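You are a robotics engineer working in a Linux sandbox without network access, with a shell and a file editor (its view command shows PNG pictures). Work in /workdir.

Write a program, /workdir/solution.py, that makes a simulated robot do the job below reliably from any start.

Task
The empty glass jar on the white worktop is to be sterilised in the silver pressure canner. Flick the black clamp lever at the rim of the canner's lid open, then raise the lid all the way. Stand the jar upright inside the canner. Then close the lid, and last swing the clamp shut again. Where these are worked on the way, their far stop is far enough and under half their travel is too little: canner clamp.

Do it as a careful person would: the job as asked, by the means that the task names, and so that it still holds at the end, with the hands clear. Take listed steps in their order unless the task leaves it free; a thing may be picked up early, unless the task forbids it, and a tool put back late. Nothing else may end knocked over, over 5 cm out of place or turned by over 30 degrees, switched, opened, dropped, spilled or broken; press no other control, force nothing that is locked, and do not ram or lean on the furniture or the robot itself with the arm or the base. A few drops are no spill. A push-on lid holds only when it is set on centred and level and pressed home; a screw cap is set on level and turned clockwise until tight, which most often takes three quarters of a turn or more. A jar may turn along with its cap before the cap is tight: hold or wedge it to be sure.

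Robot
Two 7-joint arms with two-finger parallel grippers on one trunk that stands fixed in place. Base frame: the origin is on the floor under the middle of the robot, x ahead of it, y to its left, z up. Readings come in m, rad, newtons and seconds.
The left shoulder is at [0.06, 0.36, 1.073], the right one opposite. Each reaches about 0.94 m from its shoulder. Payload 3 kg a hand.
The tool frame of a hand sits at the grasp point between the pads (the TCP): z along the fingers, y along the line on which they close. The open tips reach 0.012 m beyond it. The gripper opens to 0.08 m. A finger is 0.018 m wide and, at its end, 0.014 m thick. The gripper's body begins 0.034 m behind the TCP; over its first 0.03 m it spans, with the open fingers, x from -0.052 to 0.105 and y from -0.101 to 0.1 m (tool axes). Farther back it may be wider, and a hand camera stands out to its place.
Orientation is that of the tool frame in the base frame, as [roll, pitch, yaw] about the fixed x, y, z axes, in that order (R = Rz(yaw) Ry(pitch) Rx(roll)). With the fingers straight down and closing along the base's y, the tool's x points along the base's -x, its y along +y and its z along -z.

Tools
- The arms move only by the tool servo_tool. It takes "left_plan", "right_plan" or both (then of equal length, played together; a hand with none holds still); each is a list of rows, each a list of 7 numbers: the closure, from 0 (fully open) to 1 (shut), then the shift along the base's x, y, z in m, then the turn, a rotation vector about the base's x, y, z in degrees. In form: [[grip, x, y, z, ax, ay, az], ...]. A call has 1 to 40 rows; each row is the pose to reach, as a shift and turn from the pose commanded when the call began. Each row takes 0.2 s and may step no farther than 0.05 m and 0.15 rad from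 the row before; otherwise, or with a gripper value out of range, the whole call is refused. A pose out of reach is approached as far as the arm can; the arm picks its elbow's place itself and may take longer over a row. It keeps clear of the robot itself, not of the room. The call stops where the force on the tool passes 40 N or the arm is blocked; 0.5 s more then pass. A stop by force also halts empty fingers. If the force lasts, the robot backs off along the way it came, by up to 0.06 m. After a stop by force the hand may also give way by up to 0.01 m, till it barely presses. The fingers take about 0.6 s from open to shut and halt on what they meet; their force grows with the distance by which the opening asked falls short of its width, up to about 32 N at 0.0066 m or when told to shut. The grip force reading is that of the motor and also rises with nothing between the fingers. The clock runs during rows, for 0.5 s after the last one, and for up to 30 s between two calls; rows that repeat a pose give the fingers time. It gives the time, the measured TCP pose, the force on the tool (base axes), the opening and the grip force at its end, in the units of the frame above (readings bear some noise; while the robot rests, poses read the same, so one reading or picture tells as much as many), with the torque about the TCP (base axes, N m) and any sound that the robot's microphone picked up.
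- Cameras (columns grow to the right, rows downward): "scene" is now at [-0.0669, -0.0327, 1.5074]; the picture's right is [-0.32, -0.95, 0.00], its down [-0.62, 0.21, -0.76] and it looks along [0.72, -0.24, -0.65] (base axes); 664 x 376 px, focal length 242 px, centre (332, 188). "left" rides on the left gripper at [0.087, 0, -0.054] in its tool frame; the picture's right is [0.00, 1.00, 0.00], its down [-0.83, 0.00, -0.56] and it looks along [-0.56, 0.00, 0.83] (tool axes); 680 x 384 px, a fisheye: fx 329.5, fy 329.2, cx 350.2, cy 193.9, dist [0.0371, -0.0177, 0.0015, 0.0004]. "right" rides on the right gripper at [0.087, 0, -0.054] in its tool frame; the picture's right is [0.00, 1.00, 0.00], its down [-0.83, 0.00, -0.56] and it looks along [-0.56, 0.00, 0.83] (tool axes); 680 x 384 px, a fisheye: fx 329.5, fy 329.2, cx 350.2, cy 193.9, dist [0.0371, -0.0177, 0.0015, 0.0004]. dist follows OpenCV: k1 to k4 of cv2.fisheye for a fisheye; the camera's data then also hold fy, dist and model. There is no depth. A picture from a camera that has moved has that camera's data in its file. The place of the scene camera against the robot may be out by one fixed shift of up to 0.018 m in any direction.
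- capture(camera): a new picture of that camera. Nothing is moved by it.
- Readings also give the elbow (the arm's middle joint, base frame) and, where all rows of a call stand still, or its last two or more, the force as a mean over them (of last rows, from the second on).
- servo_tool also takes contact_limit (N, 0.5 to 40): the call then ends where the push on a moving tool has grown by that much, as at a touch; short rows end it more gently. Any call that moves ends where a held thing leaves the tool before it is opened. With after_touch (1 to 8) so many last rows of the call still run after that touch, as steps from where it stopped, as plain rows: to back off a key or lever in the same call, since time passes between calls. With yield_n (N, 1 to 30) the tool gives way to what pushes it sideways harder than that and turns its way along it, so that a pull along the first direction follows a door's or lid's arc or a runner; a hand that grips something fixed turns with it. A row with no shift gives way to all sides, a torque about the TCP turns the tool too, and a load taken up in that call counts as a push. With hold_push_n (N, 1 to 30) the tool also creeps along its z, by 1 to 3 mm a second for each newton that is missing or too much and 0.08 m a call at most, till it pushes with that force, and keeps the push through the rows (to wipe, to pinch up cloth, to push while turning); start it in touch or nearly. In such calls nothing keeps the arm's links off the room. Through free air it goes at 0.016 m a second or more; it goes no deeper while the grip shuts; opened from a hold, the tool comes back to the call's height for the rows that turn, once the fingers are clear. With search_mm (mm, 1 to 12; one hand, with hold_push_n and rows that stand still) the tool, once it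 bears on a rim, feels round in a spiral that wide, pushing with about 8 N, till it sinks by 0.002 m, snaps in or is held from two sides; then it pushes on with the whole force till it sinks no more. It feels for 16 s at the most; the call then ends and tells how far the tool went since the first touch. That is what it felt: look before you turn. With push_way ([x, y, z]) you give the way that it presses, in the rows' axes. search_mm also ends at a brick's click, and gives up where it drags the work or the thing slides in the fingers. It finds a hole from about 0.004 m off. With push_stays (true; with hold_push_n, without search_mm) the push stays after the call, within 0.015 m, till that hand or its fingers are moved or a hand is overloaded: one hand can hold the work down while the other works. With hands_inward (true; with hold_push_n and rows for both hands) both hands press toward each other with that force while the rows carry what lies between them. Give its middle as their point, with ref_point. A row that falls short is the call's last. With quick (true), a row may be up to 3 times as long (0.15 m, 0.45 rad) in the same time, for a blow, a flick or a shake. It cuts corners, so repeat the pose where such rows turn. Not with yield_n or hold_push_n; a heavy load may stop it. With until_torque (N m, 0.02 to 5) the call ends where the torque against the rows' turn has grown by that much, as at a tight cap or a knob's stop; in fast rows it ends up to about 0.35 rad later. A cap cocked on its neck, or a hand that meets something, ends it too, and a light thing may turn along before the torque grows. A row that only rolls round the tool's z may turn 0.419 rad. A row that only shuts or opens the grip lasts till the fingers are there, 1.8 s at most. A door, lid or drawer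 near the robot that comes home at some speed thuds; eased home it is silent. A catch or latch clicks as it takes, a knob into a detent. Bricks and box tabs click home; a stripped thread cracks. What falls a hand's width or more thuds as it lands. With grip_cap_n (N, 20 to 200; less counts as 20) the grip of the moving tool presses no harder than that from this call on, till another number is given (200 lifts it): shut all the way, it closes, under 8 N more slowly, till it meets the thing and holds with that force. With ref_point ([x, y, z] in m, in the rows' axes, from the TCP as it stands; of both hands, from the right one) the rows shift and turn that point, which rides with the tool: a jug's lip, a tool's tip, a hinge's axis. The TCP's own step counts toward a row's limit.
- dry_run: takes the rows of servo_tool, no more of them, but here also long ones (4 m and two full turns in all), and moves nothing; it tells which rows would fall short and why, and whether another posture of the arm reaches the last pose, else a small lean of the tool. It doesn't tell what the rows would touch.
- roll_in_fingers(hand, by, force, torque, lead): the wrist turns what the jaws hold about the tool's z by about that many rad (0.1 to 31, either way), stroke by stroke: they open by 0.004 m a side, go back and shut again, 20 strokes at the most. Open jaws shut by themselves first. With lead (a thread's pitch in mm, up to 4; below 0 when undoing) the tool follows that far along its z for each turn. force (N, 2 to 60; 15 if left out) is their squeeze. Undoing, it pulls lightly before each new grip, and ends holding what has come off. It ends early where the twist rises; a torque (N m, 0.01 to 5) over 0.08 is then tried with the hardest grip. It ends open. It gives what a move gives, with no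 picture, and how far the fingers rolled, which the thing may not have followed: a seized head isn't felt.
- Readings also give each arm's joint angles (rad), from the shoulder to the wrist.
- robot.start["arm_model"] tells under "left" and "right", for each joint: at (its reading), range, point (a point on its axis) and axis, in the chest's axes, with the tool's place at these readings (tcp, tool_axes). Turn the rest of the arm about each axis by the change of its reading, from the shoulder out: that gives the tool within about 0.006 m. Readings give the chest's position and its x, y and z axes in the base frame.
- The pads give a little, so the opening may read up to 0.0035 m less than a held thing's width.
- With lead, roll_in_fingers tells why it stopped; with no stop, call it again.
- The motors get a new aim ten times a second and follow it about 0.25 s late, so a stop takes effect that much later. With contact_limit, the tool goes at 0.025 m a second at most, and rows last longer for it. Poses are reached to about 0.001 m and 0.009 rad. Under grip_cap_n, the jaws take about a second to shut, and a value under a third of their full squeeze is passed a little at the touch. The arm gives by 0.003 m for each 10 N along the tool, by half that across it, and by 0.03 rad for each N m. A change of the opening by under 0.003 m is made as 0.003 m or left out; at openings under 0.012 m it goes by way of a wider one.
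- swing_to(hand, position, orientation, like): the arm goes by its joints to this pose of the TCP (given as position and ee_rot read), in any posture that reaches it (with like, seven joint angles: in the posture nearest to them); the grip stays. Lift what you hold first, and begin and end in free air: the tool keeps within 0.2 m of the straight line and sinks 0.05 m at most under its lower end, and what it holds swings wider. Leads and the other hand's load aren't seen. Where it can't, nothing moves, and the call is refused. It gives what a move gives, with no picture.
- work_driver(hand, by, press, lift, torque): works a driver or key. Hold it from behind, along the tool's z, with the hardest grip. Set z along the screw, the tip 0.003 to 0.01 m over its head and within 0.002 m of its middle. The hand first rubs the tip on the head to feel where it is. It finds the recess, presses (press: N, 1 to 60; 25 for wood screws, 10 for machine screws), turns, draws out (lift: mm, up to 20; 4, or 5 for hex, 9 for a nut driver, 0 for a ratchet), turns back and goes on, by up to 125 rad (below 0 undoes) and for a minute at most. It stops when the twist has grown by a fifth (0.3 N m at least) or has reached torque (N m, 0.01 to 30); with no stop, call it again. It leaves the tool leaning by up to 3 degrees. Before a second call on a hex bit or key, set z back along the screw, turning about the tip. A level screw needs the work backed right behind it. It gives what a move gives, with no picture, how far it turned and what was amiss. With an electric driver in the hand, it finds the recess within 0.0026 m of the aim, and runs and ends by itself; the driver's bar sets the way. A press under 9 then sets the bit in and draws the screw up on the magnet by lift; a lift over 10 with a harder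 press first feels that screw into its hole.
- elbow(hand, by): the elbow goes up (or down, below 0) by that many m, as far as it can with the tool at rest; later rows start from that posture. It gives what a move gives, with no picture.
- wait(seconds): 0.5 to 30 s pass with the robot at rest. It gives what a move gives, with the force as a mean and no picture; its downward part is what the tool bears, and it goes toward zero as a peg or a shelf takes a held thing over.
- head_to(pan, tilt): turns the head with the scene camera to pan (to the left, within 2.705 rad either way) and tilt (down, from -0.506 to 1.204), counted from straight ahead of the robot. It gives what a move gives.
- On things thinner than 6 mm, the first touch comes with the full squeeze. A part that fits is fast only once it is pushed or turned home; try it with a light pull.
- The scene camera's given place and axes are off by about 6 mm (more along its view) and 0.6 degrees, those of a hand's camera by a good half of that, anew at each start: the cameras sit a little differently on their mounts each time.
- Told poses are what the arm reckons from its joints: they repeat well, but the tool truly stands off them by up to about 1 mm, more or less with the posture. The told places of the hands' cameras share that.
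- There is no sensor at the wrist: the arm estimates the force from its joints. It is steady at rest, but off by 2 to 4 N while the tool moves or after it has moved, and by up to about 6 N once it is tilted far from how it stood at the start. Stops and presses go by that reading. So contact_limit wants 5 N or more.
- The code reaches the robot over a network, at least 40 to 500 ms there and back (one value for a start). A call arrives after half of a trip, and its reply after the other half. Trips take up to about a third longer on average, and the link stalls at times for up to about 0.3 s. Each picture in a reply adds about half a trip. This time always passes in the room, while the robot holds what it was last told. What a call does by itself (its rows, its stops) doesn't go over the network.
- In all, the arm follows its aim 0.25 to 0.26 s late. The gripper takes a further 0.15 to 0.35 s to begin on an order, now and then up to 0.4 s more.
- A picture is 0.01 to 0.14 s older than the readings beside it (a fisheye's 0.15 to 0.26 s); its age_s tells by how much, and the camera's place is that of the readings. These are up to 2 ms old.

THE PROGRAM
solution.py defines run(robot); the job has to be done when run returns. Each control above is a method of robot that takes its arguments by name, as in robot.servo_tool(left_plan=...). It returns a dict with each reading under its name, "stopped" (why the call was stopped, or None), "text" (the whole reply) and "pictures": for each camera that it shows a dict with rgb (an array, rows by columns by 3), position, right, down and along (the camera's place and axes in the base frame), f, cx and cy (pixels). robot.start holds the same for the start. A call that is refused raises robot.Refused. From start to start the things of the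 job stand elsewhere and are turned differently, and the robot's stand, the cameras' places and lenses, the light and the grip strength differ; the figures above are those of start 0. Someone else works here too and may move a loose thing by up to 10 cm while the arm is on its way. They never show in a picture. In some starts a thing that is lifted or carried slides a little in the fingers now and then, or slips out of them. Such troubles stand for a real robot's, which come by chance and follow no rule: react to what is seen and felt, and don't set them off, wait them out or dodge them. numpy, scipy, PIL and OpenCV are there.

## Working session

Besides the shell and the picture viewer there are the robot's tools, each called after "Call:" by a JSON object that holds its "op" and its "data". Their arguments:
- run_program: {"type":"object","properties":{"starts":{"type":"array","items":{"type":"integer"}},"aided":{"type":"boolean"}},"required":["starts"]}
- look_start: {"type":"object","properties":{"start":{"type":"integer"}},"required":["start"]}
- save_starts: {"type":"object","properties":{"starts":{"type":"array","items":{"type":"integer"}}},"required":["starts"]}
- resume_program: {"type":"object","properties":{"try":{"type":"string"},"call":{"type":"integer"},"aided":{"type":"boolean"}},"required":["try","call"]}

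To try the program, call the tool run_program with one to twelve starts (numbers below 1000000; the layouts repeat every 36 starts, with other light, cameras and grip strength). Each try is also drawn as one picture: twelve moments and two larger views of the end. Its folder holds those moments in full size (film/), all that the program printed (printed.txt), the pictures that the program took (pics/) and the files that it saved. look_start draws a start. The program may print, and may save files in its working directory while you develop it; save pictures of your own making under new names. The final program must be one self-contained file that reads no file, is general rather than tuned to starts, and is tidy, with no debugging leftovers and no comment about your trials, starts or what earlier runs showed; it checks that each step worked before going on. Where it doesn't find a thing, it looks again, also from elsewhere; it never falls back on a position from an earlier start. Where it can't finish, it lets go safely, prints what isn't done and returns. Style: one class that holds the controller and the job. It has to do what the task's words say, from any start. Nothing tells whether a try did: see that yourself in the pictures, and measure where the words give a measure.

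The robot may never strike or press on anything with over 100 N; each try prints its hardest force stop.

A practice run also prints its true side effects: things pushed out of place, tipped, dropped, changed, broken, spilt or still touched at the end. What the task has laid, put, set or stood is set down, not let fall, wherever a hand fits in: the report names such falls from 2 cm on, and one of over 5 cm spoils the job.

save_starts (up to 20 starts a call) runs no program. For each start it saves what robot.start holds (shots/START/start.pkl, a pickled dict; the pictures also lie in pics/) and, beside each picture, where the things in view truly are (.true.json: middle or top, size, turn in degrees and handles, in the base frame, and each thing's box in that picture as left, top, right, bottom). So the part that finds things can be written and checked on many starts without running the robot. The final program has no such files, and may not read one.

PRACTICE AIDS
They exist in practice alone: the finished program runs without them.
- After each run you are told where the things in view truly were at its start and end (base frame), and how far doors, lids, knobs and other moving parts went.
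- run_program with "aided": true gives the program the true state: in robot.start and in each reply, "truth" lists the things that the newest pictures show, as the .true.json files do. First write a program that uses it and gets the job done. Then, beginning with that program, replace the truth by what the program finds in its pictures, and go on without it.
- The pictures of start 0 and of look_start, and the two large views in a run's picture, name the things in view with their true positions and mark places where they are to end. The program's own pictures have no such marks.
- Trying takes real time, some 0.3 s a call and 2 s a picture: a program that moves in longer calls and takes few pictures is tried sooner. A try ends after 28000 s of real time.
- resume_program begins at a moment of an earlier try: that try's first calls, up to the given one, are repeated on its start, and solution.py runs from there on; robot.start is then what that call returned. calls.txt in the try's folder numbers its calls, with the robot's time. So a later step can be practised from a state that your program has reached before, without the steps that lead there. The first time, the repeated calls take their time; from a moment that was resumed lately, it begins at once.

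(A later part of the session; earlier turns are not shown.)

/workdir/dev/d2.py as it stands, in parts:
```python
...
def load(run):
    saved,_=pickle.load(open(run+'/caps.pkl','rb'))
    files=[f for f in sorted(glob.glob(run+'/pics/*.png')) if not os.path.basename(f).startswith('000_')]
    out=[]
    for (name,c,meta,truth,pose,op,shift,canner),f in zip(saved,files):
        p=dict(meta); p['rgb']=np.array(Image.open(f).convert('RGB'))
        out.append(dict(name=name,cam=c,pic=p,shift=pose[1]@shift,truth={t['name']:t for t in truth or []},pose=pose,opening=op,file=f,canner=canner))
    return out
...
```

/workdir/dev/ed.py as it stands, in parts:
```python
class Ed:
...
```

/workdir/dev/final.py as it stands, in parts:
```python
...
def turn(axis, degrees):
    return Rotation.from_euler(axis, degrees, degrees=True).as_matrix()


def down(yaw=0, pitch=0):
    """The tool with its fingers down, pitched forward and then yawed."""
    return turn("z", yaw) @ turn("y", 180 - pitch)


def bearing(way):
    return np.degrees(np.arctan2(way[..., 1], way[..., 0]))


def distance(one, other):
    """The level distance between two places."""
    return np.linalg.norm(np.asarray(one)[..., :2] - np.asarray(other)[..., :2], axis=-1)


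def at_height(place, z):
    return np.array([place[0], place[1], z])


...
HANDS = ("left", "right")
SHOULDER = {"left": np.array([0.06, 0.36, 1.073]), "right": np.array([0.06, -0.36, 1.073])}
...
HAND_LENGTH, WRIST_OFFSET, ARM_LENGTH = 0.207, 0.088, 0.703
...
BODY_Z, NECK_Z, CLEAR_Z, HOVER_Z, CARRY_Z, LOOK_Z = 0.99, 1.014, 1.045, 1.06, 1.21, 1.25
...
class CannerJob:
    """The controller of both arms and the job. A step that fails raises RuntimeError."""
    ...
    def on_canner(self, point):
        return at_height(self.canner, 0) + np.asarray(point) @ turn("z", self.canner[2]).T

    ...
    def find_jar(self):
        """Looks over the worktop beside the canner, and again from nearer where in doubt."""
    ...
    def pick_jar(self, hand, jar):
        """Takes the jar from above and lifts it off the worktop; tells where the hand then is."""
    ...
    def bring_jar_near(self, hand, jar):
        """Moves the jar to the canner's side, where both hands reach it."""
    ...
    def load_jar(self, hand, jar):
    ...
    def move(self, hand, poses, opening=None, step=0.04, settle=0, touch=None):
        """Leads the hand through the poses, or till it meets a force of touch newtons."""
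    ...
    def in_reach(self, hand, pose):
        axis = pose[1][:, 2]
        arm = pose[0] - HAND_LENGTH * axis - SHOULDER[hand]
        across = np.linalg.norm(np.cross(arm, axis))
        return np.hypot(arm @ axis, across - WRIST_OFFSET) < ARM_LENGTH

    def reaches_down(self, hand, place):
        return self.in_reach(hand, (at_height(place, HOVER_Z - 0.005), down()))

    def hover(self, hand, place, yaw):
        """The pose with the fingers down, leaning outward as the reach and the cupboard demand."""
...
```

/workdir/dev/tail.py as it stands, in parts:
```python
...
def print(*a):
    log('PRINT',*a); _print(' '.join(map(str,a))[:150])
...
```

```bash
cd /workdir/dev && sed -n 420,829p final.py
```

```text
            self.lead_by_edge(LID_STOP - 4)
        except RuntimeError:
            self.pass_to_knob()
            self.lower_by_knob()
            raise
        self.rest_on_stop()

    def close_lid(self):
        self.turn_sideways()
        self.take_edge(self.sight_lid(LID_STOP))
        try:
            self.pass_to_knob()
        except RuntimeError:
            self.withdraw("left")
            self.park("left")
            self.lead_by_edge(LID_STOP - 4)
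            self.rest_on_stop()
            raise
        self.lower_by_knob()

    def knob_pose(self, angle):
        return self.on_lid(KNOB, angle), down(self.canner[2])

    def edge_pose(self, angle, back=0, skew=None):
        """The right hand's pose round the lid's edge, or that far back from it."""
        skew = (self.edge_skew() if skew is None else skew) * np.clip((angle - 40) / 55, 0, 1)
        turned = turn("z", self.canner[2]) @ turn("y", angle - 90) @ down(90 - skew, 90)
        return self.on_lid(LID_EDGE, angle) - back * turned[:, 2], turned

    def edge_skew(self):
        """How far the fingers point out of the raised lid's plane.

        This keeps the wrist in reach and off the cupboard, and shows the camera the lid's underside.
        """
        return next((skew for skew in (25, 30, 35)
                     if self.in_reach("right", self.edge_pose(LID_STOP + 3, skew=skew))), 40)

    def held_angle(self, hand, point):
        """The lid's angle as told by the hand that holds it at this point."""
        angles = np.arange(0, LID_STOP + 0.5, 0.5)
        place = self.pose(hand)[0]
        return min(angles, key=lambda angle: np.linalg.norm(self.on_lid(point, angle) - place))

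    def take_knob(self, angle):
        knob, turned = self.knob_pose(angle)
        self.move("left", [(knob + (-0.08, 0.08, 0.09), turned), (knob + (0, 0, 0.045), turned)],
                  opening=0.06)
        self.reach_in("left", (knob, turned), "the lid")
        if not 0.025 < self.grip("left", 0) < 0.04:
            raise RuntimeError("the fingers missed the lid's knob")

    def lower_by_knob(self):
        """Takes the right hand off the lid and eases the lid home."""
        self.withdraw("right")
        if self.opening("left") > 0.02:
            start = self.held_angle("left", KNOB)
            self.move("left", [self.knob_pose(angle) for angle in np.arange(start, 3, -2)])
            self.move("left", [self.knob_pose(angle) for angle in np.arange(min(start, 3), -2, -0.5)],
                      touch=7)
        self.withdraw("left")

    def face_edge(self, angle):
        place, turned = self.edge_pose(angle, back=0.06)
        self.move("right", [(self.beside_lid(place), turned), (place, turned)],
                  opening=0.05, settle=2)

    def beside_lid(self, place):
        return np.array([min(place[0], self.canner[0] - 0.05), place[1] - 0.03, LOOK_Z])

    def lid_angle(self):
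        """The open lid's angle, as the right hand sees it from the side."""
        view = self.capture("right")
        angles = np.arange(65, LID_STOP + 6, 0.5)
        outlines = np.array([self.on_lid(LID_UNDERSIDE, angle) for angle in angles])
        scores = alignment(view, outlines).mean(1)
        if scores.max() < 0.35:
            raise RuntimeError("the lid is not seen standing open")
        return min(angles[scores.argmax()], LID_STOP)

    def sight_lid(self, expected):
        self.face_edge(expected)
        return self.lid_angle()

    def take_edge(self, angle):
        self.move("right", [self.edge_pose(angle, back=0.035)])
        self.reach_in("right", self.edge_pose(angle), "the lid")

    def pinch_edge(self):
        if not 0.007 < self.grip("right", 0, force=20) < 0.02:
            raise RuntimeError("the fingers missed the lid's edge")

    def lead_by_edge(self, goal):
        """Leads the lid along its arc, loose between the fingers so as not to drag the canner."""
        skew = np.radians(self.edge_skew())
        self.grip("right", LID_THICKNESS / np.cos(skew) + 0.024 * np.tan(skew) + 0.006)
        start = self.held_angle("right", LID_EDGE)
        angles = np.linspace(start, goal, 2 + int(abs(goal - start) / 3))
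        self.move("right", [self.edge_pose(angle) for angle in angles[1:]])

    def rest_on_stop(self):
        angles = np.arange(LID_STOP - 3.5, LID_STOP + 1.6, 0.5)
        self.move("right", [self.edge_pose(angle) for angle in angles], touch=5)
        self.grip("right", 0.05)
        self.move("right", [self.edge_pose(LID_STOP, back=0.06)], settle=2)
        self.lid_at_stop = self.lid_angle() > LID_STOP - 5
        self.withdraw("right")

    def pass_to_knob(self):
        self.lead_by_edge(LID_AJAR)
        self.pinch_edge()
        self.take_knob(LID_AJAR)

    # The jar

    def stand_jar(self):
        jar = self.find_jar()
        by_distance = sorted(HANDS, key=lambda hand: distance(SHOULDER[hand], jar))
        for hand in by_distance:
            if self.reaches_down(hand, jar) and self.reaches_down(hand, self.canner):
                self.load_jar(hand, jar)
                return
        self.bring_jar_near(by_distance[0], jar)

    def find_jar(self):
        """Looks over the worktop beside the canner, and again from nearer where in doubt."""
        for hand, offset in JAR_LOOKOUTS:
            lookout = self.on_canner(offset)
            for needed in (0.55, 0.48):
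                places = (self.canner[0] - 0.025, lookout[1]) + grid((0.225, 0.3), (151, 201))
                places = places[distance(places, self.canner) > 0.15]
                jar, score = fit_jar(self.look(hand, lookout), places)
                if score > needed:
                    return jar
                if score < 0.38:
                    break
                lookout = (np.clip(jar[0] - 0.1, 0.35, self.canner[0] - 0.03), jar[1], LOOK_Z)
        raise RuntimeError("the jar is not seen standing on the worktop")

    def sight_jar(self, hand, expected, tolerance):
        jar, score = fit_jar(self.capture(hand), expected + grid((0.045, 0.045), (61, 61)))
        if score < 0.35 or distance(jar, expected) > tolerance:
            raise RuntimeError("the jar is no longer where it was seen")
        return jar

    def shaft(self, jar):
        """Where the hand can rise and sink near the jar, clear of the cupboard and the handles."""
        aside = jar[1] - self.canner[1]
        return np.array([min(jar[0], self.canner[0] - 0.01),
                         self.canner[1] + np.copysign(max(abs(aside), 0.22), aside)])

    def pick_jar(self, hand, jar):
        """Takes the jar from above and lifts it off the worktop; tells where the hand then is."""
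        # The camera's side of the hand is turned away from the canner; a hand that
        # has to lean does so about the line on which its fingers close.
        upright = self.reaches_down(hand, jar)
        yaw = bearing(jar - SHOULDER[hand][:2])
        if upright:
            yaw += np.clip(bearing(self.canner[:2] - jar) - yaw, -95, 95)
        shaft = self.shaft(jar)
        self.park_other(hand)
        self.glide(hand, [at_height(shaft, CARRY_Z), at_height(shaft, HOVER_Z + 0.01),
                          at_height(jar, HOVER_Z)], yaw, opening=WIDE, settle=2)
        jar = self.sight_jar(hand, jar, 0.012)
        above, turned = self.hover(hand, at_height(jar, CLEAR_Z), yaw)
        self.move(hand, [(above, turned)])
        if self.feel_down(hand, NECK_Z) > NECK_Z + 0.007:
            raise RuntimeError("the fingers came down on the jar")
        self.sight_jar(hand, jar, 0.008)
        if upright:
            self.reach_round_body(hand)
        self.grip(hand, 0)
        self.check_hold(hand)
        self.grasp_z = self.aim[hand][0][2]
        lifted = at_height(jar, self.grasp_z + 0.03)
        self.move(hand, [(lifted, turned)], step=0.015)
        self.check_hold(hand)
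        return lifted

    def reach_round_body(self, hand):
        """Moves the fingers from the jar's neck down to its body, a surer hold, if there is room."""
        neck = self.aim[hand]
        # The body barely fits between the fingers, so they first centre the jar by its neck.
        self.grip(hand, 0.072)
        self.grip(hand, WIDE)
        if self.feel_down(hand, BODY_Z) > BODY_Z + 0.007:
            self.move(hand, [neck])

    def holds_jar(self, hand):
        return self.opening(hand) > 0.058 and self.readings[f"{hand}_grip_force"] > 3

    def check_hold(self, hand):
        if not self.holds_jar(hand):
            raise RuntimeError("the jar is not in the fingers")

    def set_down(self, hand):
        """Lowers the jar till it stands and lets go; a hand caught on the pot's rim tries beside it."""
        place, turned = self.aim[hand]
        for aside in (0, 0.005, -0.005, 0.01, -0.01):
            self.move(hand, [(place, turned), (place + aside * turned[:, 1], turned)])
            if self.feel_down(hand, self.grasp_z - 0.01) < self.grasp_z + 0.03:
                self.withdraw(hand)
                return
        raise RuntimeError("the hand is stopped before the jar stands")

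    def bring_jar_near(self, hand, jar):
        """Moves the jar to the canner's side, where both hands reach it."""
        lifted = self.pick_jar(hand, jar)
        goal = self.on_canner((-0.06, np.copysign(0.27, jar[1] - self.canner[1]), lifted[2]))
        try:
            self.move(hand, [(goal, self.aim[hand][1])], step=0.03)
        except RuntimeError:
            if self.holds_jar(hand):
                self.set_down(hand)
            raise
        self.set_down(hand)

    def load_jar(self, hand, jar):
        lifted = self.pick_jar(hand, jar)
        way_up = [at_height(self.shaft(jar), z) for z in (lifted[2], CARRY_Z)]
        try:
            self.glide(hand, way_up, step=0.03)
            self.centre_over_pot(hand)
            # The camera's side of the hand needs the more room in the pot's mouth.
            spot = at_height(self.canner, CLEAR_Z) - 0.007 * self.aim[hand][1][:, 0]
            self.glide(hand, [at_height(spot, CARRY_Z), spot], step=0.03)
            self.set_down(hand)
        except RuntimeError:
            if self.holds_jar(hand):
                self.glide(hand, [at_height(self.aim[hand][0], CARRY_Z), *way_up[::-1]], step=0.03)
                self.set_down(hand)
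            raise

    def centre_over_pot(self, hand):
        """Brings the jar over the pot's mouth, which leaves the hand little room."""
        levels = [((0.12, 0.12, 0), (49, 49, 1), 4, 5), ((0.006, 0.006, 0), (13, 13, 1), 2.5, 1),
                  ((0.002, 0.002, 0), (9, 9, 1), 1.5, 1)]
        for _ in range(3):
            expected = self.canner
            self.glide(hand, [at_height(expected, CARRY_Z)], step=0.03, settle=2)
            self.check_hold(hand)
            rim, score = fit_outline(self.capture(hand), POT_RIM, expected, levels)
            if score < 0.38:
                break
            self.canner = rim
            if distance(rim, expected) < 0.01:
                return
        raise RuntimeError("the pot's mouth is not seen under the jar")

    # The controller

    def pose(self, hand):
        return (np.array(self.readings[f"{hand}_position"]),
                Rotation.from_euler("xyz", self.readings[f"{hand}_ee_rot"]).as_matrix())

    def opening(self, hand):
        return self.readings[f"{hand}_opening"]

    def call(self, control, **arguments):
        try:
            return control(**arguments)
        except self.robot.Refused as refusal:
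            raise RuntimeError(f"the robot refused: {refusal}") from refusal

    def servo(self, hand, poses, **options):
        place, turned = self.aim[hand]
        rows = [[self.closure[hand], *(goal - place),
                 *Rotation.from_matrix(rotation @ turned.T).as_rotvec(degrees=True)]
                for goal, rotation in poses]
        options[f"{hand}_plan"] = np.array(rows).tolist()
        self.readings = self.call(self.robot.servo_tool, **options)
        self.aim[hand] = self.pose(hand) if self.readings["stopped"] else poses[-1]

    def grip(self, hand, opening, force=200):
        """Drives the fingers to this opening and tells where they came to rest."""
        self.closure[hand] = 1 - opening / WIDE
        self.servo(hand, [self.aim[hand]] * 2, grip_cap_n=force)
        return self.opening(hand)

    def move(self, hand, poses, opening=None, step=0.04, settle=0, touch=None):
        """Leads the hand through the poses, or till it meets a force of touch newtons."""
        if opening is not None:
            self.closure[hand] = 1 - opening / WIDE
        path = [pose for start, end in zip([self.aim[hand]] + poses, poses)
                for pose in between(start, end, step)]
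        path += path[-1:] * settle
        options = {"contact_limit": touch} if touch else {}
        for first in range(0, len(path), 20):
            self.servo(hand, path[first:first + 20], **options)
            stopped = self.readings["stopped"]
            if stopped and touch and "force" in stopped:
                return
            if stopped:
                raise RuntimeError(stopped)
            (place, turned), (goal, rotation) = self.pose(hand), self.aim[hand]
            if (np.linalg.norm(goal - place) > 0.008
                    or Rotation.from_matrix(rotation @ turned.T).magnitude() > 0.15):
                self.aim[hand] = place, turned
                raise RuntimeError(f"the {hand} hand fell short of its aim")

    def reach_in(self, hand, pose, thing):
        """Puts the open fingers round a thing, feeling for anything in their way."""
        for _ in range(2):
            self.move(hand, [pose], touch=8)
            if np.linalg.norm(self.pose(hand)[0] - pose[0]) < 0.005:
                return
        raise RuntimeError(f"the fingers ran into {thing}")

    def feel_down(self, hand, z):
        """Lowers the hand gently to this height, or till it sinks no more; tells how low it came."""
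        place, turned = self.aim[hand]
        height = np.inf
        for _ in range(5):
            self.move(hand, [(at_height(place, z), turned)], touch=6)
            before, height = height, self.pose(hand)[0][2]
            if not self.readings["stopped"] or before - height < 0.0015:
                break
        return height

    def in_reach(self, hand, pose):
        axis = pose[1][:, 2]
        arm = pose[0] - HAND_LENGTH * axis - SHOULDER[hand]
        across = np.linalg.norm(np.cross(arm, axis))
        return np.hypot(arm @ axis, across - WRIST_OFFSET) < ARM_LENGTH

    def reaches_down(self, hand, place):
        return self.in_reach(hand, (at_height(place, HOVER_Z - 0.005), down()))

    def hover(self, hand, place, yaw):
        """The pose with the fingers down, leaning outward as the reach and the cupboard demand."""
        outward = turn("z", bearing(place - SHOULDER[hand]))
        cupboard = np.inf if self.canner is None else self.canner[0] + CUPBOARD_X
        for lean in range(41):
            turned = outward @ turn("y", -lean) @ outward.T @ down(yaw)
            wrist = place - HAND_LENGTH * turned[:, 2]
            if self.in_reach(hand, (place, turned)) and (wrist[0] < cupboard or wrist[2] < CUPBOARD_Z):
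                break
        return place, turned

    def glide(self, hand, places, yaw=None, step=0.04, **options):
        """Leads the hovering hand through the places, turning to yaw on the way to the first."""
        place, turned = self.aim[hand]
        *_, sin, cos = Rotation.from_matrix(turned @ down().T).as_quat()
        # Yaws count within the span that the wrist can turn through.
        present = (2 * np.degrees(np.arctan2(sin, cos)) + 215) % 360 - 215
        yaw = present if yaw is None else yaw
        marks = [np.append(place, present)] + [np.append(goal, yaw) for goal in places]
        poses = []
        for start, end in zip(marks, marks[1:]):
            count = 1 + int(max(np.linalg.norm(end[:3] - start[:3]) / step, abs(end[3] - start[3]) / 7))
            poses += [self.hover(hand, mark[:3], mark[3])
                      for mark in np.linspace(start, end, count + 1)[1:]]
        self.move(hand, poses, step=step, **options)

    def withdraw(self, hand):
        """Lets go and takes the hand back into the free room above the worktop."""
        self.grip(hand, min(self.opening(hand) + 0.03, WIDE))
        place, turned = self.aim[hand]
        if hand == "right" and self.sideways:
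            if np.linalg.norm(place - SIDE_POSE[0]) > 0.01:
                back = np.clip(place[1] - self.canner[1] + 0.15, 0, 0.06)
                clear = place - back * turned[:, 2]
                self.move(hand, [(clear, turned), (self.beside_lid(clear), turned), SIDE_POSE])
        elif place[2] < CARRY_Z + 0.005:
            clear = at_height(place, max(place[2] + 0.05, HOVER_Z))
            front = np.array([min(clear[0], self.canner[0] - 0.01), clear[1], clear[2]])
            self.glide(hand, [clear, front, at_height(front, max(clear[2], CARRY_Z + 0.01))], step=0.025)

    def parked(self, hand):
        return np.linalg.norm(self.aim[hand][0] - PARK[hand]) < 0.01

    def park(self, hand):
        if hand == "right" and self.sideways:
            self.swing((PARK["right"], down()), PARK_POSTURE)
            self.sideways = False
        elif not self.parked(hand):
            self.glide(hand, [PARK[hand]], 0)

    def park_other(self, hand):
        self.park("left" if hand == "right" else "right")

    def turn_sideways(self):
        """Gives the right arm the posture in which its fingers point across to the left."""
        self.park("right")
        self.swing(SIDE_POSE, SIDE_POSTURE)
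        self.sideways = True

    def swing(self, pose, posture):
        self.park("left")
        self.readings = self.call(self.robot.swing_to, hand="right", position=pose[0].tolist(),
                                  orientation=Rotation.from_matrix(pose[1]).as_euler("xyz").tolist(),
                                  like=posture)
        self.aim["right"] = self.pose("right")
        if np.linalg.norm(self.aim["right"][0] - pose[0]) > 0.01:
            raise RuntimeError("the right arm did not swing round")

    def view(self, hand, picture):
        return prepare(picture, self.pose(hand)[1] @ self.camera_shift[hand])

    def capture(self, hand):
        return self.view(hand, self.call(self.robot.capture, camera=hand)["pictures"][hand])

    def look(self, hand, place, yaw=0):
        self.park_other(hand)
        self.glide(hand, [place], yaw, opening=WIDE, settle=2)
        self.aim[hand] = self.pose(hand)
        return self.capture(hand)


def run(robot):
    CannerJob(robot).run()
```

```bash
cd /workdir && ls; ls shots | head -50 | tr '\n' ' '; echo; ls shots/10 shots/10/pics; cat shots/10/pics/000_scene.true.json | head -80; sed -n 1,60p dev/d2.py; cat dev/tail.py
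```

```text
dev
pics
runs
shots
solution.py
start0
tab.py
0 1 10 11 12 13 14 15 16 17 18 19 2 20 21 22 23 24 25 26 27 28 29 3 30 31 32 33 34 35 4 5 6 7 8 9 
shots/10:
pics
start.pkl

shots/10/pics:
000_left.json
000_left.png
000_left.true.json
000_right.json
000_right.png
000_right.true.json
000_scene.json
000_scene.png
000_scene.true.json
{"time_s": 0.0, "things": [{"name": "canner clamp", "centre": [0.554, 0.1, 1.094], "handles": [[0.55, 0.1, 1.103]], "moves": "turns", "axis": [0.0, 0.0, 1.0], "pivot": [0.55, 0.1, 1.079], "now": 0.0, "shut_open": [0.0, 90.0], "box": [330, 206, 337, 223]}, {"name": "canner lid", "centre": [0.681, 0.1, 1.08], "handles": [[0.631, 0.1, 1.11]], "moves": "turns", "axis": [0.0, 1.0, 0.0], "pivot": [0.806, 0.1, 1.075], "now": -0.0, "shut_open": [0.0, 100.0], "box": [301, 173, 377, 220]}, {"name": "cream jar", "centre": [0.594, -0.157, 0.959], "size": [0.078, 0.075, 0.118], "yaw": -75.0, "tilt": 0, "foot_top_z": [0.9, 1.018], "box": [405, 228, 437, 275]}, {"name": "canner vent", "centre": [0.676, 0.04, 1.1], "handles": [[0.673, 0.04, 1.106]], "moves": "turns", "axis": [0.0, 1.0, 0.0], "pivot": [0.681, 0.04, 1.089], "now": -0.0, "shut_open": [0.0, 50.0]}]}import glob,pickle,os,numpy as np,cv2
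from PIL import Image
import final as F
def load(run):
    saved,_=pickle.load(open(run+'/caps.pkl','rb'))
    files=[f for f in sorted(glob.glob(run+'/pics/*.png')) if not os.path.basename(f).startswith('000_')]
    out=[]
    for (name,c,meta,truth,pose,op,shift,canner),f in zip(saved,files):
        p=dict(meta); p['rgb']=np.array(Image.open(f).convert('RGB'))
        out.append(dict(name=name,cam=c,pic=p,shift=pose[1]@shift,truth={t['name']:t for t in truth or []},pose=pose,opening=op,file=f,canner=canner))
    return out
def view(x): return F.prepare(x['pic'],x['shift'])
def runs(pat): return sorted(glob.glob('/workdir/runs/'+pat+'_*'),key=lambda r:int(r.split('start')[-1]))
def job(x):
    j=F.CannerJob.__new__(F.CannerJob); j.canner=x['canner']; return j


# ---- development tail
import pickle, sys
LOG=[]; SAVED=[]; TR={}
def log(*a): LOG.append(' '.join(map(str,a)))
_print=print
def print(*a):
    log('PRINT',*a); _print(' '.join(map(str,a))[:150])
def stack():
    f=sys._getframe(2); n=[]
    while f:
        if f.f_code.co_name not in('run','servo','call','move','glide','<lambda>','<module>','capture','look','inspect') and f.f_globals is globals(): n.append(f.f_code.co_name)
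        f=f.f_back
    return '<'.join(n[:2])
def r1(x,k=1): return np.round(np.asarray(x,float),k).tolist()
def true_canner():
    l=TR.get('canner lid')
    if not l: return None
    yaw=np.degrees(np.arctan2(-l['axis'][0],l['axis'][1])); return np.r_[(np.array(l['pivot'])-turn('z',yaw)@HINGE)[:2],yaw]
_fj=fit_jar
def fit_jar(view,places,in_pot=False):
    j,s=_fj(view,places,in_pot); t=TR.get('cream jar')
    log('   JAR',stack(),'score %.2f'%s,r1(j,3),'err',t and r1((j-t['centre'][:2])*1000),t and (t['centre'],t.get('tilt')))
    return j,s
_fo=fit_outline
def fit_outline(view,outline,seed,levels,scale=0.3):
    c,s=_fo(view,outline,seed,levels,scale); t=true_canner()
    nm={id(SHUT_CANNER):'shut',id(OPEN_CANNER):'open',id(POT_RIM):'rim',id(LEVER):'lever'}.get(id(outline),'coarse')
    if nm=='lever': log('   FIT lever %.2f'%s,r1(c[2]-(t[2] if t is not None else 0)),'true',TR.get('canner clamp',{}).get('now'))
    else: log('   FIT',nm,'%.2f'%s,r1(c,3),'err',t is not None and r1((c-t)*[1000,1000,1]),'lid',TR.get('canner lid',{}).get('now'))
    return c,s
class Dev(CannerJob):
    def note(s,d):
        for t in d.get('truth',[]) or []:
            if 'size' in t or 'pivot' in t: TR[t['name']]=t
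    def __init__(s,robot):
        s.note(robot.start); super().__init__(robot); log('shift',{h:r1(v*1000) for h,v in s.camera_shift.items()})
    def call(s,control,**kw):
        d=super().call(control,**kw); s.note(d)
        if 'camera' in kw:
            c=kw['camera']; SAVED.append((stack(),c,{k:v for k,v in d['pictures'][c].items() if k!='rgb'},d.get('truth'),s.pose(c),s.opening(c),s.camera_shift[c],s.canner))
        elif 'hand' in kw: log('swing',d['t'],d['right_position'],d['right_joint angles'],d['stopped'])
        return d
    def servo(s,h,poses,**o):
        super().servo(h,poses,**o); d=s.readings; p,R=s.pose(h); e=(p-poses[-1][0])*1000
        log(('!!' if d['stopped'] or np.linalg.norm(e)>8 else '')+stack(),d['t'],h[0],r1(p,3),'err',r1(e),r1(np.degrees(Rotation.from_matrix(R@poses[-1][1].T).magnitude())),'F',d[h+'_contact_force'],'op',d[h+'_opening'],d[h+'_grip_force'],'q',r1(d[h+'_joint angles'],2),(d['stopped'] or '')[:110],d.get('heard','') or '',*[l[:250] for l in d['text'].split('\n') if 'out of reach' in l])
    def lid_angle(s):
        a=super().lid_angle(); log('   LID',a,'true',TR.get('canner lid',{}).get('now')); return a
def run(robot):
    try: Dev(robot).run()
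    finally:
        pickle.dump((SAVED,[]),open('caps.pkl','wb')); open('log.txt','w').write('\n'.join(LOG))
```

```bash
cd /workdir/dev && cat > t_lay.py <<'E'
import json,glob,numpy as np,final as F
j=F.CannerJob.__new__(F.CannerJob)
for s in range(36):
    T={}
    for f in glob.glob(f'/workdir/shots/{s}/pics/*.true.json'):
        for t in json.load(open(f))['things']: T[t['name']]=t
    l=T['canner lid']; yaw=np.degrees(np.arctan2(-l['axis'][0],l['axis'][1])); c=np.r_[(np.array(l['pivot'])-F.turn('z',yaw)@F.HINGE)[:2],yaw]
    j.canner=c
    jar=np.array(T['cream jar']['centre'][:2]) if 'cream jar' in T else None
    g=j.on_canner((-0.06,-0.27,0))
    d=lambda h,p: round(float(F.distance(F.SHOULDER[h],p)),3)
    print(s,np.round(c,3),'jar rel',None if jar is None else np.round(jar-c[:2],3),'can L/R',d('left',c),d('right',c),'jar L/R',jar is not None and (d('left',jar),d('right',jar)),'goal L/R',d('left',g),d('right',g), [k for k in T if not k.startswith('canner') and k!='cream jar'])
E
python t_lay.py
```

```text
0 [ 0.6   0.04 -0.  ] jar rel [-0.081 -0.215] can L/R 0.628 0.672 jar L/R (0.705, 0.495) goal L/R 0.761 0.497 []
1 [ 0.55   0.257 -0.   ] jar rel [-0.086 -0.475] can L/R 0.501 0.788 jar L/R (0.705, 0.428) goal L/R 0.569 0.553 ['nutmeg tin', 'allspice tin', 'baking dresser left door', 'ginger tin', 'cinnamon tin', 'flour cupboard door']
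2 [ 0.6    0.058 -0.   ] jar rel [ 0.018 -0.236] can L/R 0.619 0.683 jar L/R (0.775, 0.587) goal L/R 0.747 0.502 ['mustard tin', 'baking dresser right door', 'paprika tin', 'thyme tin', 'allspice tin']
3 [ 0.555  0.1   -0.   ] jar rel [-0.078 -0.253] can L/R 0.559 0.676 jar L/R (0.661, 0.466) goal L/R 0.686 0.475 ['nutmeg tin', 'baking dresser right door', 'cloves tin']
4 [ 0.499  0.15  -0.   ] jar rel [ 0.064 -0.329] can L/R 0.487 0.673 jar L/R (0.737, 0.535) goal L/R 0.612 0.449 ['baking dresser left door']
5 [ 0.6    0.055 -0.   ] jar rel [-0.053 -0.27 ] can L/R 0.62 0.681 jar L/R (0.754, 0.508) goal L/R 0.749 0.501 ['allspice tin', 'baking dresser right door', 'nutmeg tin']
6 [ 0.65  0.   -0.  ] jar rel [-0.058 -0.216] can L/R 0.691 0.691 jar L/R (0.784, 0.551) goal L/R 0.823 0.538 []
7 [ 0.6    0.066 -0.   ] jar rel [ 0.083 -0.283] can L/R 0.615 0.688 jar L/R (0.849, 0.639) goal L/R 0.741 0.505 ['cinnamon tin', 'ginger tin', 'baking dresser left door', 'cloves tin']
8 [ 0.6   -0.026 -0.   ] jar rel [-0.02  -0.251] can L/R 0.664 0.635 jar L/R (0.822, 0.527) goal L/R 0.813 0.484 ['paprika tin', 'allspice tin', 'baking dresser right door', 'mustard tin', 'nutmeg tin']
9 [ 0.6    0.262 -0.   ] jar rel [-0.105 -0.39 ] can L/R 0.549 0.824 jar L/R (0.654, 0.493) goal L/R 0.605 0.595 []
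10 [ 0.681  0.1   -0.   ] jar rel [-0.087 -0.257] can L/R 0.673 0.773 jar L/R (0.743, 0.571) goal L/R 0.772 0.592 []
11 [ 0.6    0.299 -0.   ] jar rel [-0.038 -0.374] can L/R 0.543 0.852 jar L/R (0.664, 0.577) goal L/R 0.583 0.618 []
12 [ 0.65   0.111 -0.   ] jar rel [-0.07  -0.224] can L/R 0.64 0.755 jar L/R (0.703, 0.576) goal L/R 0.742 0.567 []
13 [ 0.651  0.05  -0.   ] jar rel [ 0.043 -0.253] can L/R 0.667 0.719 jar L/R (0.848, 0.653) goal L/R 0.786 0.549 ['cinnamon tin', 'ginger tin']
14 [ 0.6    0.232 -0.   ] jar rel [ 0.04  -0.283] can L/R 0.555 0.801 jar L/R (0.711, 0.657) goal L/R 0.624 0.578 []
15 [ 0.55   0.049 -0.   ] jar rel [-0.046 -0.227] can L/R 0.58 0.638 jar L/R (0.698, 0.48) goal L/R 0.723 0.452 ['baking dresser right door', 'baking dresser left door']
16 [ 0.635  0.1   -0.   ] jar rel [-0.029 -0.261] can L/R 0.631 0.736 jar L/R (0.755, 0.581) goal L/R 0.739 0.549 []
17 [ 0.6    0.196 -0.   ] jar rel [ 0.092 -0.267] can L/R 0.564 0.775 jar L/R (0.765, 0.695) goal L/R 0.647 0.559 []
18 [ 0.6    0.056 -0.   ] jar rel [-0.003 -0.234] can L/R 0.62 0.682 jar L/R (0.76, 0.567) goal L/R 0.748 0.502 ['ginger tin', 'baking dresser left door', 'cinnamon tin', 'cloves tin', 'nutmeg tin']
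19 [ 0.55   0.271 -0.   ] jar rel [ 0.004 -0.441] can L/R 0.498 0.799 jar L/R (0.725, 0.529) goal L/R 0.56 0.561 []
20 [ 0.55   0.326 -0.   ] jar rel [-0.05  -0.443] can L/R 0.491 0.843 jar L/R (0.649, 0.503) goal L/R 0.527 0.598 ['ginger tin', 'baking dresser left door', 'mustard tin']
21 [ 0.55  -0.013 -0.   ] jar rel [-0.034 -0.224] can L/R 0.616 0.6 jar L/R (0.751, 0.472) goal L/R 0.774 0.437 ['cinnamon tin', 'nutmeg tin', 'ginger tin', 'cloves tin', 'baking dresser right door', 'sage tin', 'baking dresser left door', 'pressure canner']
22 [ 0.55  -0.053 -0.   ] jar rel [-0.024 -0.213] can L/R 0.641 0.578 jar L/R (0.78, 0.475) goal L/R 0.807 0.432 ['baking dresser right door', 'cinnamon tin', 'baking dresser left door', 'ginger tin', 'paprika tin', 'mustard tin', 'sage tin', 'cloves tin', 'allspice tin']
23 [ 0.6    0.048 -0.   ] jar rel [-0.015 -0.21 ] can L/R 0.624 0.677 jar L/R (0.74, 0.561) goal L/R 0.754 0.499 []
24 [ 0.6    0.134 -0.   ] jar rel [-0.074 -0.26 ] can L/R 0.585 0.732 jar L/R (0.673, 0.521) goal L/R 0.69 0.53 ['nutmeg tin', 'cloves tin', 'baking dresser left door']
25 [ 0.65   0.214 -0.   ] jar rel [ 0.107 -0.369] can L/R 0.608 0.823 jar L/R (0.867, 0.727) goal L/R 0.674 0.611 []
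26 [ 0.6    0.282 -0.   ] jar rel [ 0.   -0.44] can L/R 0.546 0.839 jar L/R (0.748, 0.577) goal L/R 0.593 0.607 ['cinnamon tin']
27 [ 0.6   0.11 -0.  ] jar rel [ 0.016 -0.266] can L/R 0.595 0.716 jar L/R (0.759, 0.592) goal L/R 0.708 0.52 []
28 [ 0.6    0.229 -0.   ] jar rel [ 0.096 -0.252] can L/R 0.556 0.799 jar L/R (0.742, 0.72) goal L/R 0.625 0.576 []
29 [ 0.55   0.204 -0.   ] jar rel [-0.071 -0.351] can L/R 0.514 0.747 jar L/R (0.658, 0.47) goal L/R 0.605 0.521 ['cinnamon tin', 'baking dresser left door', 'ginger tin']
30 [ 0.55   0.087 -0.   ] jar rel [-0.13  -0.213] can L/R 0.561 0.663 jar L/R (0.605, 0.429) goal L/R 0.693 0.465 ['baking dresser left door']
31 [ 0.65   0.121 -0.   ] jar rel [-0.05  -0.315] can L/R 0.637 0.761 jar L/R (0.774, 0.565) goal L/R 0.735 0.57 []
32 [ 0.55   0.273 -0.   ] jar rel [ 0.108 -0.404] can L/R 0.498 0.8 jar L/R (0.774, 0.64) goal L/R 0.559 0.563 []
33 [ 0.55   0.039 -0.   ] jar rel [ 0.071 -0.23 ] can L/R 0.586 0.632 jar L/R (0.786, 0.586) goal L/R 0.731 0.449 ['paprika tin', 'cloves tin', 'allspice tin', 'mustard tin', 'baking dresser right door', 'nutmeg tin', 'sage tin', 'baking dresser left door', 'pressure canner', 'thyme tin']
34 [ 0.65   0.097 -0.   ] jar rel [-0.082 -0.225] can L/R 0.646 0.746 jar L/R (0.704, 0.558) goal L/R 0.752 0.562 []
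35 [ 0.6    0.094 -0.   ] jar rel [ 0.091 -0.268] can L/R 0.602 0.705 jar L/R (0.827, 0.658) goal L/R 0.72 0.514 ['cinnamon tin']
```

Call:
{"op": "look_start", "data": {"start": 10}}

```text
t: 0.0
left_position: [0.4468, 0.1891, 1.3854]
left_ee_rot: [-3.142, 0.0, 3.141]
left_contact_force: [0.0, 0.0, 0.0]
left_wrist_torque: [0.0, 0.0, 0.0]
left_opening: 0.0799
left_grip_force: 0.1
left_joint angles: [0.159, -0.284, 0.195, 1.546, 0.058, 1.874, 0.363]
left_elbow: [0.047, 0.3459, 1.3988]
right_position: [0.3948, -0.1113, 1.4041]
right_ee_rot: [3.141, 0.0, -3.141]
right_contact_force: [0.0, 0.0, 0.0]
right_wrist_torque: [0.0, 0.0, 0.0]
right_opening: 0.0799
right_grip_force: 0.1
right_joint angles: [0.389, -0.269, 0.188, 1.477, 0.052, 1.929, 0.588]
right_elbow: [0.0492, -0.348, 1.3989]
chest position: [-0.0001, -0.0001, 1.073]
chest axes: [[1.0, 0.0, 0.0], [0.0, 1.0, 0.0], [0.0, 0.0, 1.0]]
head pan, tilt: [0.133, 0.525]
pictures: runs/030_start10/pics/000_scene.png, runs/030_start10/pics/000_right.png, runs/030_start10/pics/000_left.png
```

View /workdir/runs/030_start10/pics/000_scene.png

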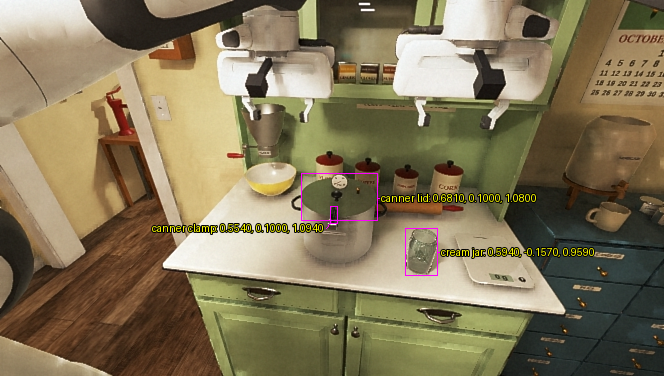

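```bash
cd /workdir; ls runs/029_start46/ runs/029_start46/pics | head -40; ls dev
```

```text
runs/029_start46/:
calls.txt
caps.pkl
film
film.png
log.txt
pics
printed.txt
solution.py

runs/029_start46/pics:
000_left.json
000_left.png
000_right.json
000_right.png
000_scene.json
000_scene.png
004_left.json
004_left.png
018_left.json
018_left.png
046_right.json
046_right.png
053_left.json
053_left.png
057_right.json
057_right.png
063_left.json
063_left.png
069_left.json
069_left.png
073_right.json
073_right.png
076_right.json
076_right.png
079_right.json
079_right.png
096_left.json
096_left.png
099_right.json
aided.py
base.py
build.sh
cam.py
d2.py
data.py
ds.py
e1.py
e2.py
e3.py
e4.py
e5.py
e6.py
e7.py
e8.py
e9.py
ed.py
final.py
final_neck.py
find.py
inj.py
inj2.py
kin.py
mont.py
per.py
probe.py
summ.py
t1.py
t10.py
t11.py
t12.py
t13.py
t14.py
t15.py
t16.py
t17.py
t18.py
t19.py
t2.py
t20.py
t21.py
t22.py
t23.py
t24.py
t25.py
t3.py
t4.py
t5.py
t6.py
t7.py
t8.py
t9.py
t_gap.py
t_lay.py
t_lev.py
t_mv.py
t_mv2.py
tail.py
v33.py
v4.py
```

```bash
cd /workdir && python - <<'E'
import json,numpy as np
c=json.load(open('runs/030_start10/pics/000_scene.json'))
print({k:v for k,v in c.items()})
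P=np.array(c['position'])
for n,(u,v) in dict(fl=(163,265),fr=(566,315),scale_fl=(471,285),scale_bl=(454,238),pin=(440,212),pin2=(462,212),jar=(419,267)).items():
    r=np.array(c['along'])+np.array(c['right'])*(u-c['cx'])/c['f']+np.array(c['down'])*(v-c['cy'])/c['f']
    p=P+r*(0.9-P[2])/r[2]; print(n,np.round(p,3),np.round(p[:2]-[0.681,0.1],3))
E
```

```text
{'position': [-0.0539, 0.0147, 1.5275], 'right': [0.1322, -0.9912, 0.0], 'down': [-0.4968, -0.0662, -0.8653], 'along': [0.8577, 0.1144, -0.5012], 'f': 277.4, 'cx': 332.0, 'cy': 188.0, 'age_s': 0.022}
fl [0.487 0.607 0.9  ] [-0.194  0.507]
fr [ 0.465 -0.511  0.9  ] [-0.216 -0.611]
scale_fl [ 0.532 -0.302  0.9  ] [-0.149 -0.402]
scale_bl [ 0.735 -0.304  0.9  ] [ 0.054 -0.404]
pin [ 0.89  -0.287  0.9  ] [ 0.209 -0.387]
pin2 [ 0.901 -0.373  0.9  ] [ 0.22  -0.473]
jar [ 0.582 -0.166  0.9  ] [-0.099 -0.266]
```

```bash
cd /workdir/dev && python - <<'E'
from ed import Ed
rep=Ed()
rep('''        jar = self.find_jar()
        by_distance = sorted(HANDS, key=lambda hand: distance(SHOULDER[hand], jar))
        for hand in by_distance:
            if self.reaches_down(hand, jar) and self.reaches_down(hand, self.canner):
                self.load_jar(hand, jar)
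                return
        self.bring_jar_near(by_distance[0], jar)
''','''        jar = self.find_jar()
        loaders = self.loaders(jar)
        if loaders:
            self.load_jar(nearest(loaders, jar), jar)
        else:
            self.bring_jar_near(nearest(HANDS, jar), jar)

    def loaders(self, place, spare=0):
        """The hands that reach straight down both to this place and into the canner."""
        return [hand for hand in HANDS
                if self.reaches_down(hand, place, spare) and self.reaches_down(hand, self.canner)]
''')
rep('''        """Moves the jar to the canner's side, where both hands reach it."""
        lifted = self.pick_jar(hand, jar)
        goal = self.on_canner((-0.06, np.copysign(0.27, jar[1] - self.canner[1]), lifted[2]))
        try:
            self.move(hand, [(goal, self.aim[hand][1])], step=0.03)
''','''        """Moves the jar to a spot beside the canner from which it can be loaded."""
        side = np.sign(jar[1] - self.canner[1])
        spots = [self.on_canner((x, side * y, 0)) for x, y in JAR_SPOTS]
        spots = [spot for spot in spots if self.loaders(spot, spare=0.01)]
        if not spots:
            raise RuntimeError("no hand reaches both the jar and the canner")
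        lifted = self.pick_jar(hand, jar)
        try:
            self.move(hand, [(at_height(spots[0], lifted[2]), self.aim[hand][1])], step=0.03)
''')
rep('''    def in_reach(self, hand, pose):''','''    def in_reach(self, hand, pose, spare=0):''')
rep('''across - WRIST_OFFSET) < ARM_LENGTH
''','''across - WRIST_OFFSET) < ARM_LENGTH - spare
''')
rep('''    def reaches_down(self, hand, place):
        return self.in_reach(hand, (at_height(place, HOVER_Z - 0.005), down()))
''','''    def reaches_down(self, hand, place, spare=0):
        return self.in_reach(hand, (at_height(place, HOVER_Z - 0.005), down()), spare)
''')
rep('''ATTEMPTS = 6
''','''JAR_SPOTS = [(-0.06, 0.27), (-0.09, 0.255), (-0.115, 0.24)]
ATTEMPTS = 8
''')
rep('''# The canner, from its axis''','''
def nearest(hands, place):
    return min(hands, key=lambda hand: distance(SHOULDER[hand], place))


# The canner, from its axis''')
E
cat ed.py; grep -n "def nearest" -B6 -A6 final.py
cat > t_reach.py <<'E'
import json,glob,numpy as np,final as F
from collections import Counter
j=F.CannerJob.__new__(F.CannerJob)
rng=np.random.default_rng(0)
for s in range(36):
    T={}
    for f in glob.glob(f'/workdir/shots/{s}/pics/*.true.json'):
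        for t in json.load(open(f))['things']: T[t['name']]=t
    l=T['canner lid']; c0=np.r_[(np.array(l['pivot'])-F.HINGE)[:2],0]
    jar0=np.array(T['cream jar']['centre'][:2]); C=Counter(); ml=0
    for k in range(150):
        j.canner=c0+rng.uniform(-1,1,3)*[0.015,0.015,5]
        a=rng.uniform(0,7); jar=jar0+rng.uniform(0.05,0.1)*np.array([np.cos(a),np.sin(a)])
        L=j.loaders(jar)
        if L: C[F.nearest(L,jar)]+=1; continue
        h=F.nearest(F.HANDS,jar)
        side=np.sign(jar[1]-j.canner[1])
        idx=[i for i,(x,y) in enumerate(F.JAR_SPOTS) if j.loaders(j.on_canner((x,side*y,0)),0.01)]
        C[f'relay {h} {idx[:1]}']+=1
        p,R=j.hover(h,F.at_height(jar,F.CLEAR_Z),F.bearing(jar-F.SHOULDER[h][:2])); ml=max(ml,np.degrees(np.arccos(-R[2,2])))
    print(s,dict(C),'max lean',round(ml))
E
python t_reach.py
```

```text
class Ed:
    def __init__(s,f='/workdir/dev/final.py'): s.f=f; s.s=open(f).read()
    def __call__(s,a,b):
        assert s.s.count(a)==1,(s.s.count(a),a)
        s.s=s.s.replace(a,b); open(s.f,'w').write(s.s)
109-    line([(0.0086, 0.0541, 0.0072), (0.0086, 0.0541, -0.0048)], 6),
110-    line([(0.0086, 0.057, -0.0091), (0.0086, 0.065, -0.021)], 6),
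111-    line([(0.0086, 0.0498, 0.0084), (0.0086, 0.0533, 0.0084)], 4)])
112-FINGERS = np.concatenate([FINGER, mirrored(FINGER)])
113-
114-
115:def nearest(hands, place):
116-    return min(hands, key=lambda hand: distance(SHOULDER[hand], place))
117-
118-
119-# The canner, from its axis with x toward the hinge; heights count from the floor of the room
120-HINGE = np.array([0.125, 0, 1.075])
121-KNOB = np.array([-0.05, 0, 1.105])
0 {'right': 150} max lean 0
1 {'left': 121, 'relay right [0]': 29} max lean 0
2 {'right': 150} max lean 0
3 {'right': 150} max lean 0
4 {'right': 150} max lean 0
5 {'right': 150} max lean 0
6 {'right': 150} max lean 0
7 {'right': 150} max lean 0
8 {'right': 150} max lean 0
9 {'left': 150} max lean 0
10 {'relay right [1]': 39, 'left': 72, 'relay right [0]': 8, 'relay right [2]': 7, 'right': 24} max lean 0
11 {'left': 150} max lean 0
12 {'right': 131, 'left': 17, 'relay right [0]': 2} max lean 0
13 {'right': 150} max lean 0
14 {'relay right [0]': 26, 'left': 124} max lean 0
15 {'right': 150} max lean 0
16 {'right': 150} max lean 0
17 {'left': 55, 'relay right [0]': 78, 'right': 15, 'relay left [0]': 2} max lean 7
18 {'right': 150} max lean 0
19 {'left': 110, 'relay right [0]': 40} max lean 0
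20 {'left': 150} max lean 0
21 {'right': 150} max lean 0
22 {'right': 150} max lean 0
23 {'right': 150} max lean 0
24 {'right': 150} max lean 0
25 {'relay right [0]': 150} max lean 15
26 {'relay right [0]': 68, 'left': 82} max lean 0
27 {'right': 150} max lean 0
28 {'relay left [0]': 22, 'left': 80, 'relay right [0]': 48} max lean 10
29 {'right': 148, 'left': 2} max lean 0
30 {'right': 150} max lean 0
31 {'right': 101, 'relay right [0]': 25, 'left': 22, 'relay right [1]': 2} max lean 0
32 {'relay right [0]': 85, 'left': 65} max lean 0
33 {'right': 150} max lean 0
34 {'right': 149, 'left': 1} max lean 0
35 {'right': 150} max lean 0/workdir/dev/t_reach.py:20: RuntimeWarning: invalid value encountered in arccos
  p,R=j.hover(h,F.at_height(jar,F.CLEAR_Z),F.bearing(jar-F.SHOULDER[h][:2])); ml=max(ml,np.degrees(np.arccos(-R[2,2])))
```

```bash
cd /workdir/dev && python - <<'E'
from ed import Ed
rep=Ed()
rep('''
def nearest(hands, place):
    return min(hands, key=lambda hand: distance(SHOULDER[hand], place))


# The canner, from its axis''','''# The canner, from its axis''')
rep('''        loaders = self.loaders(jar)
        if loaders:
            self.load_jar(nearest(loaders, jar), jar)
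        else:
            self.bring_jar_near(nearest(HANDS, jar), jar)

    def loaders(self, place, spare=0):
        """The hands that reach straight down both to this place and into the canner."""
        return [hand for hand in HANDS
                if self.reaches_down(hand, place, spare) and self.reaches_down(hand, self.canner)]
''','''        near, far = HANDS if jar[1] > self.canner[1] else HANDS[::-1]
        if self.can_load(near, jar):
            self.load_jar(near, jar)
        elif self.can_load(far, jar):
            self.load_jar(far, jar)
        else:
            self.bring_jar_near(near, jar)

    def can_load(self, hand, place, spare=0):
        """Whether the hand reaches straight down both to this place and into the canner."""
        return self.reaches_down(hand, place, spare) and self.reaches_down(hand, self.canner)
''')
rep('''        spots = [spot for spot in spots if self.loaders(spot, spare=0.01)]
''','''        spots = [spot for spot in spots if any(self.can_load(each, spot, 0.01) for each in HANDS)]
''')
E
sed -n 108,118p final.py
cat > t_reach.py <<'E'
import json,glob,numpy as np,final as F
from collections import Counter
j=F.CannerJob.__new__(F.CannerJob)
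rng=np.random.default_rng(0)
for s in range(36):
    T={}
    for f in glob.glob(f'/workdir/shots/{s}/pics/*.true.json'):
        for t in json.load(open(f))['things']: T[t['name']]=t
    l=T['canner lid']; c0=np.r_[(np.array(l['pivot'])-F.HINGE)[:2],0]
    jar0=np.array(T['cream jar']['centre'][:2]); C=Counter(); ml=0
    for k in range(150):
        j.canner=c0+rng.uniform(-1,1,3)*[0.015,0.015,5]
        a=rng.uniform(0,7); jar=jar0+rng.uniform(0.05,0.1)*np.array([np.cos(a),np.sin(a)])
        L=[h for h in F.HANDS[::-1] if j.can_load(h,jar)]
        if L: C[L[0]]+=1; continue
        h='right'
        idx=[i for i,(x,y) in enumerate(F.JAR_SPOTS) if any(j.can_load(e,j.on_canner((x,-y,0)),0.01) for e in F.HANDS)]
        C[f'relay {h} {idx[:1]}']+=1
        p,R=j.hover(h,F.at_height(jar,F.CLEAR_Z),F.bearing(jar-F.SHOULDER[h][:2])); ml=max(ml,np.degrees(np.arccos(min(1,-R[2,2]))))
    if len(C)>1 or ml: print(s,dict(C),'max lean',round(ml))
E
python t_reach.py; cat inj.py | head -70; cat build.sh
```

```text
    line([(0.0086, 0.041, -0.0136), (0.0086, 0.048, -0.0068)], 8),
    line([(0.0086, 0.0541, 0.0072), (0.0086, 0.0541, -0.0048)], 6),
    line([(0.0086, 0.057, -0.0091), (0.0086, 0.065, -0.021)], 6),
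    line([(0.0086, 0.0498, 0.0084), (0.0086, 0.0533, 0.0084)], 4)])
FINGERS = np.concatenate([FINGER, mirrored(FINGER)])

# The canner, from its axis with x toward the hinge; heights count from the floor of the room
HINGE = np.array([0.125, 0, 1.075])
KNOB = np.array([-0.05, 0, 1.105])
LID_EDGE = np.array([-0.05, -0.093, 1.078])
CLAMP = np.array([-0.1305, 0, 1.107])
1 {'left': 121, 'relay right [0]': 29} max lean 0
10 {'relay right [1]': 39, 'left': 72, 'relay right [0]': 8, 'relay right [2]': 7, 'right': 24} max lean 0
12 {'right': 131, 'left': 17, 'relay right [0]': 2} max lean 0
14 {'relay right [0]': 26, 'left': 124} max lean 0
17 {'left': 55, 'relay right [0]': 80, 'right': 15} max lean 7
19 {'left': 110, 'relay right [0]': 40} max lean 0
25 {'relay right [0]': 150} max lean 15
26 {'relay right [0]': 68, 'left': 82} max lean 0
28 {'relay right [0]': 70, 'left': 80} max lean 13
29 {'right': 148, 'left': 2} max lean 0
31 {'right': 101, 'relay right [0]': 25, 'left': 22, 'relay right [1]': 2} max lean 0
32 {'relay right [0]': 85, 'left': 65} max lean 0
34 {'right': 149, 'left': 1} max lean 0

class Inj(Dev):
    def __init__(s,robot):
        super().__init__(robot); s.n=Counter(); s.mode=MODES[min(MODES,key=lambda y:abs(y-true_canner()[1]))]; log('MODE',s.mode)
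        if 'nocanner' in s.mode: s.canner=None
    def hit(s,k,*ns):
        s.n[k]+=1; h=k in s.mode and s.n[k] in ns
        if h: log('PRINT INJECT',k,s.n[k])
        return h
    def measure_canner(s):
        if s.hit('nocanner',1,2): return False
        return super().measure_canner()
    def swing_clamp(s,goal):
        if s.hit('clamp',1): s.canner=s.canner+[0,0.02,0]
        if 'clamp' in s.mode and s.n['clamp']==3: s.canner=s.canner+[0.0,-0.04,0]
        super().swing_clamp(goal)
    def take_knob(s,angle):
        keep=s.canner
        if s.hit('knob',1,3): s.canner=s.canner+[0,0.025,0]
        try: super().take_knob(angle)
        finally: s.canner=keep
    def pinch_edge(s):
        super().pinch_edge()
        if s.hit('pinch',1,3): raise RuntimeError('injected pinch')
    def lead_by_edge(s,goal):
        if s.hit('lead',1,3):
            super().lead_by_edge(70); raise RuntimeError('injected lead')
        super().lead_by_edge(goal)
    def lid_angle(s):
        a=super().lid_angle()
        if s.hit('lidangle',1,4): raise RuntimeError('injected lid angle')
        return a
    def centre_over_pot(s,h):
        super().centre_over_pot(h)
        if s.hit('rim',1): raise RuntimeError('injected rim')
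        if 'rim' in s.mode: s.canner=s.canner+[*(0.011*s.aim[h][1][:2,1]),0]
    def find_jar(s):
        if s.hit('jar',1):
            for hand,off in JAR_LOOKOUTS:
                lookout=s.on_canner(off); places=(s.canner[0]-0.025,lookout[1])+grid((0.225,0.3),(151,201)); places=places[distance(places,s.canner)>0.15]
                fit_jar(s.look(hand,lookout),places)
            raise RuntimeError('injected jar')
        return super().find_jar()
MODES={0.04:['nocanner','clamp','jar'],0.204:['knob','rim'],0.097:['pinch','lidangle'],0.326:['lead','rim','jar']}
def run(robot):
    try: Inj(robot).run()
    finally:
        pickle.dump((SAVED,[]),open('caps.pkl','wb')); open('log.txt','w').write('\n'.join(LOG))
#!/bin/sh
cd /workdir; if [ "$1" = final ]; then cp dev/final.py solution.py; else cat dev/final.py dev/tail.py > solution.py; fi
python -c "import solution"; rm -rf __pycache__
```

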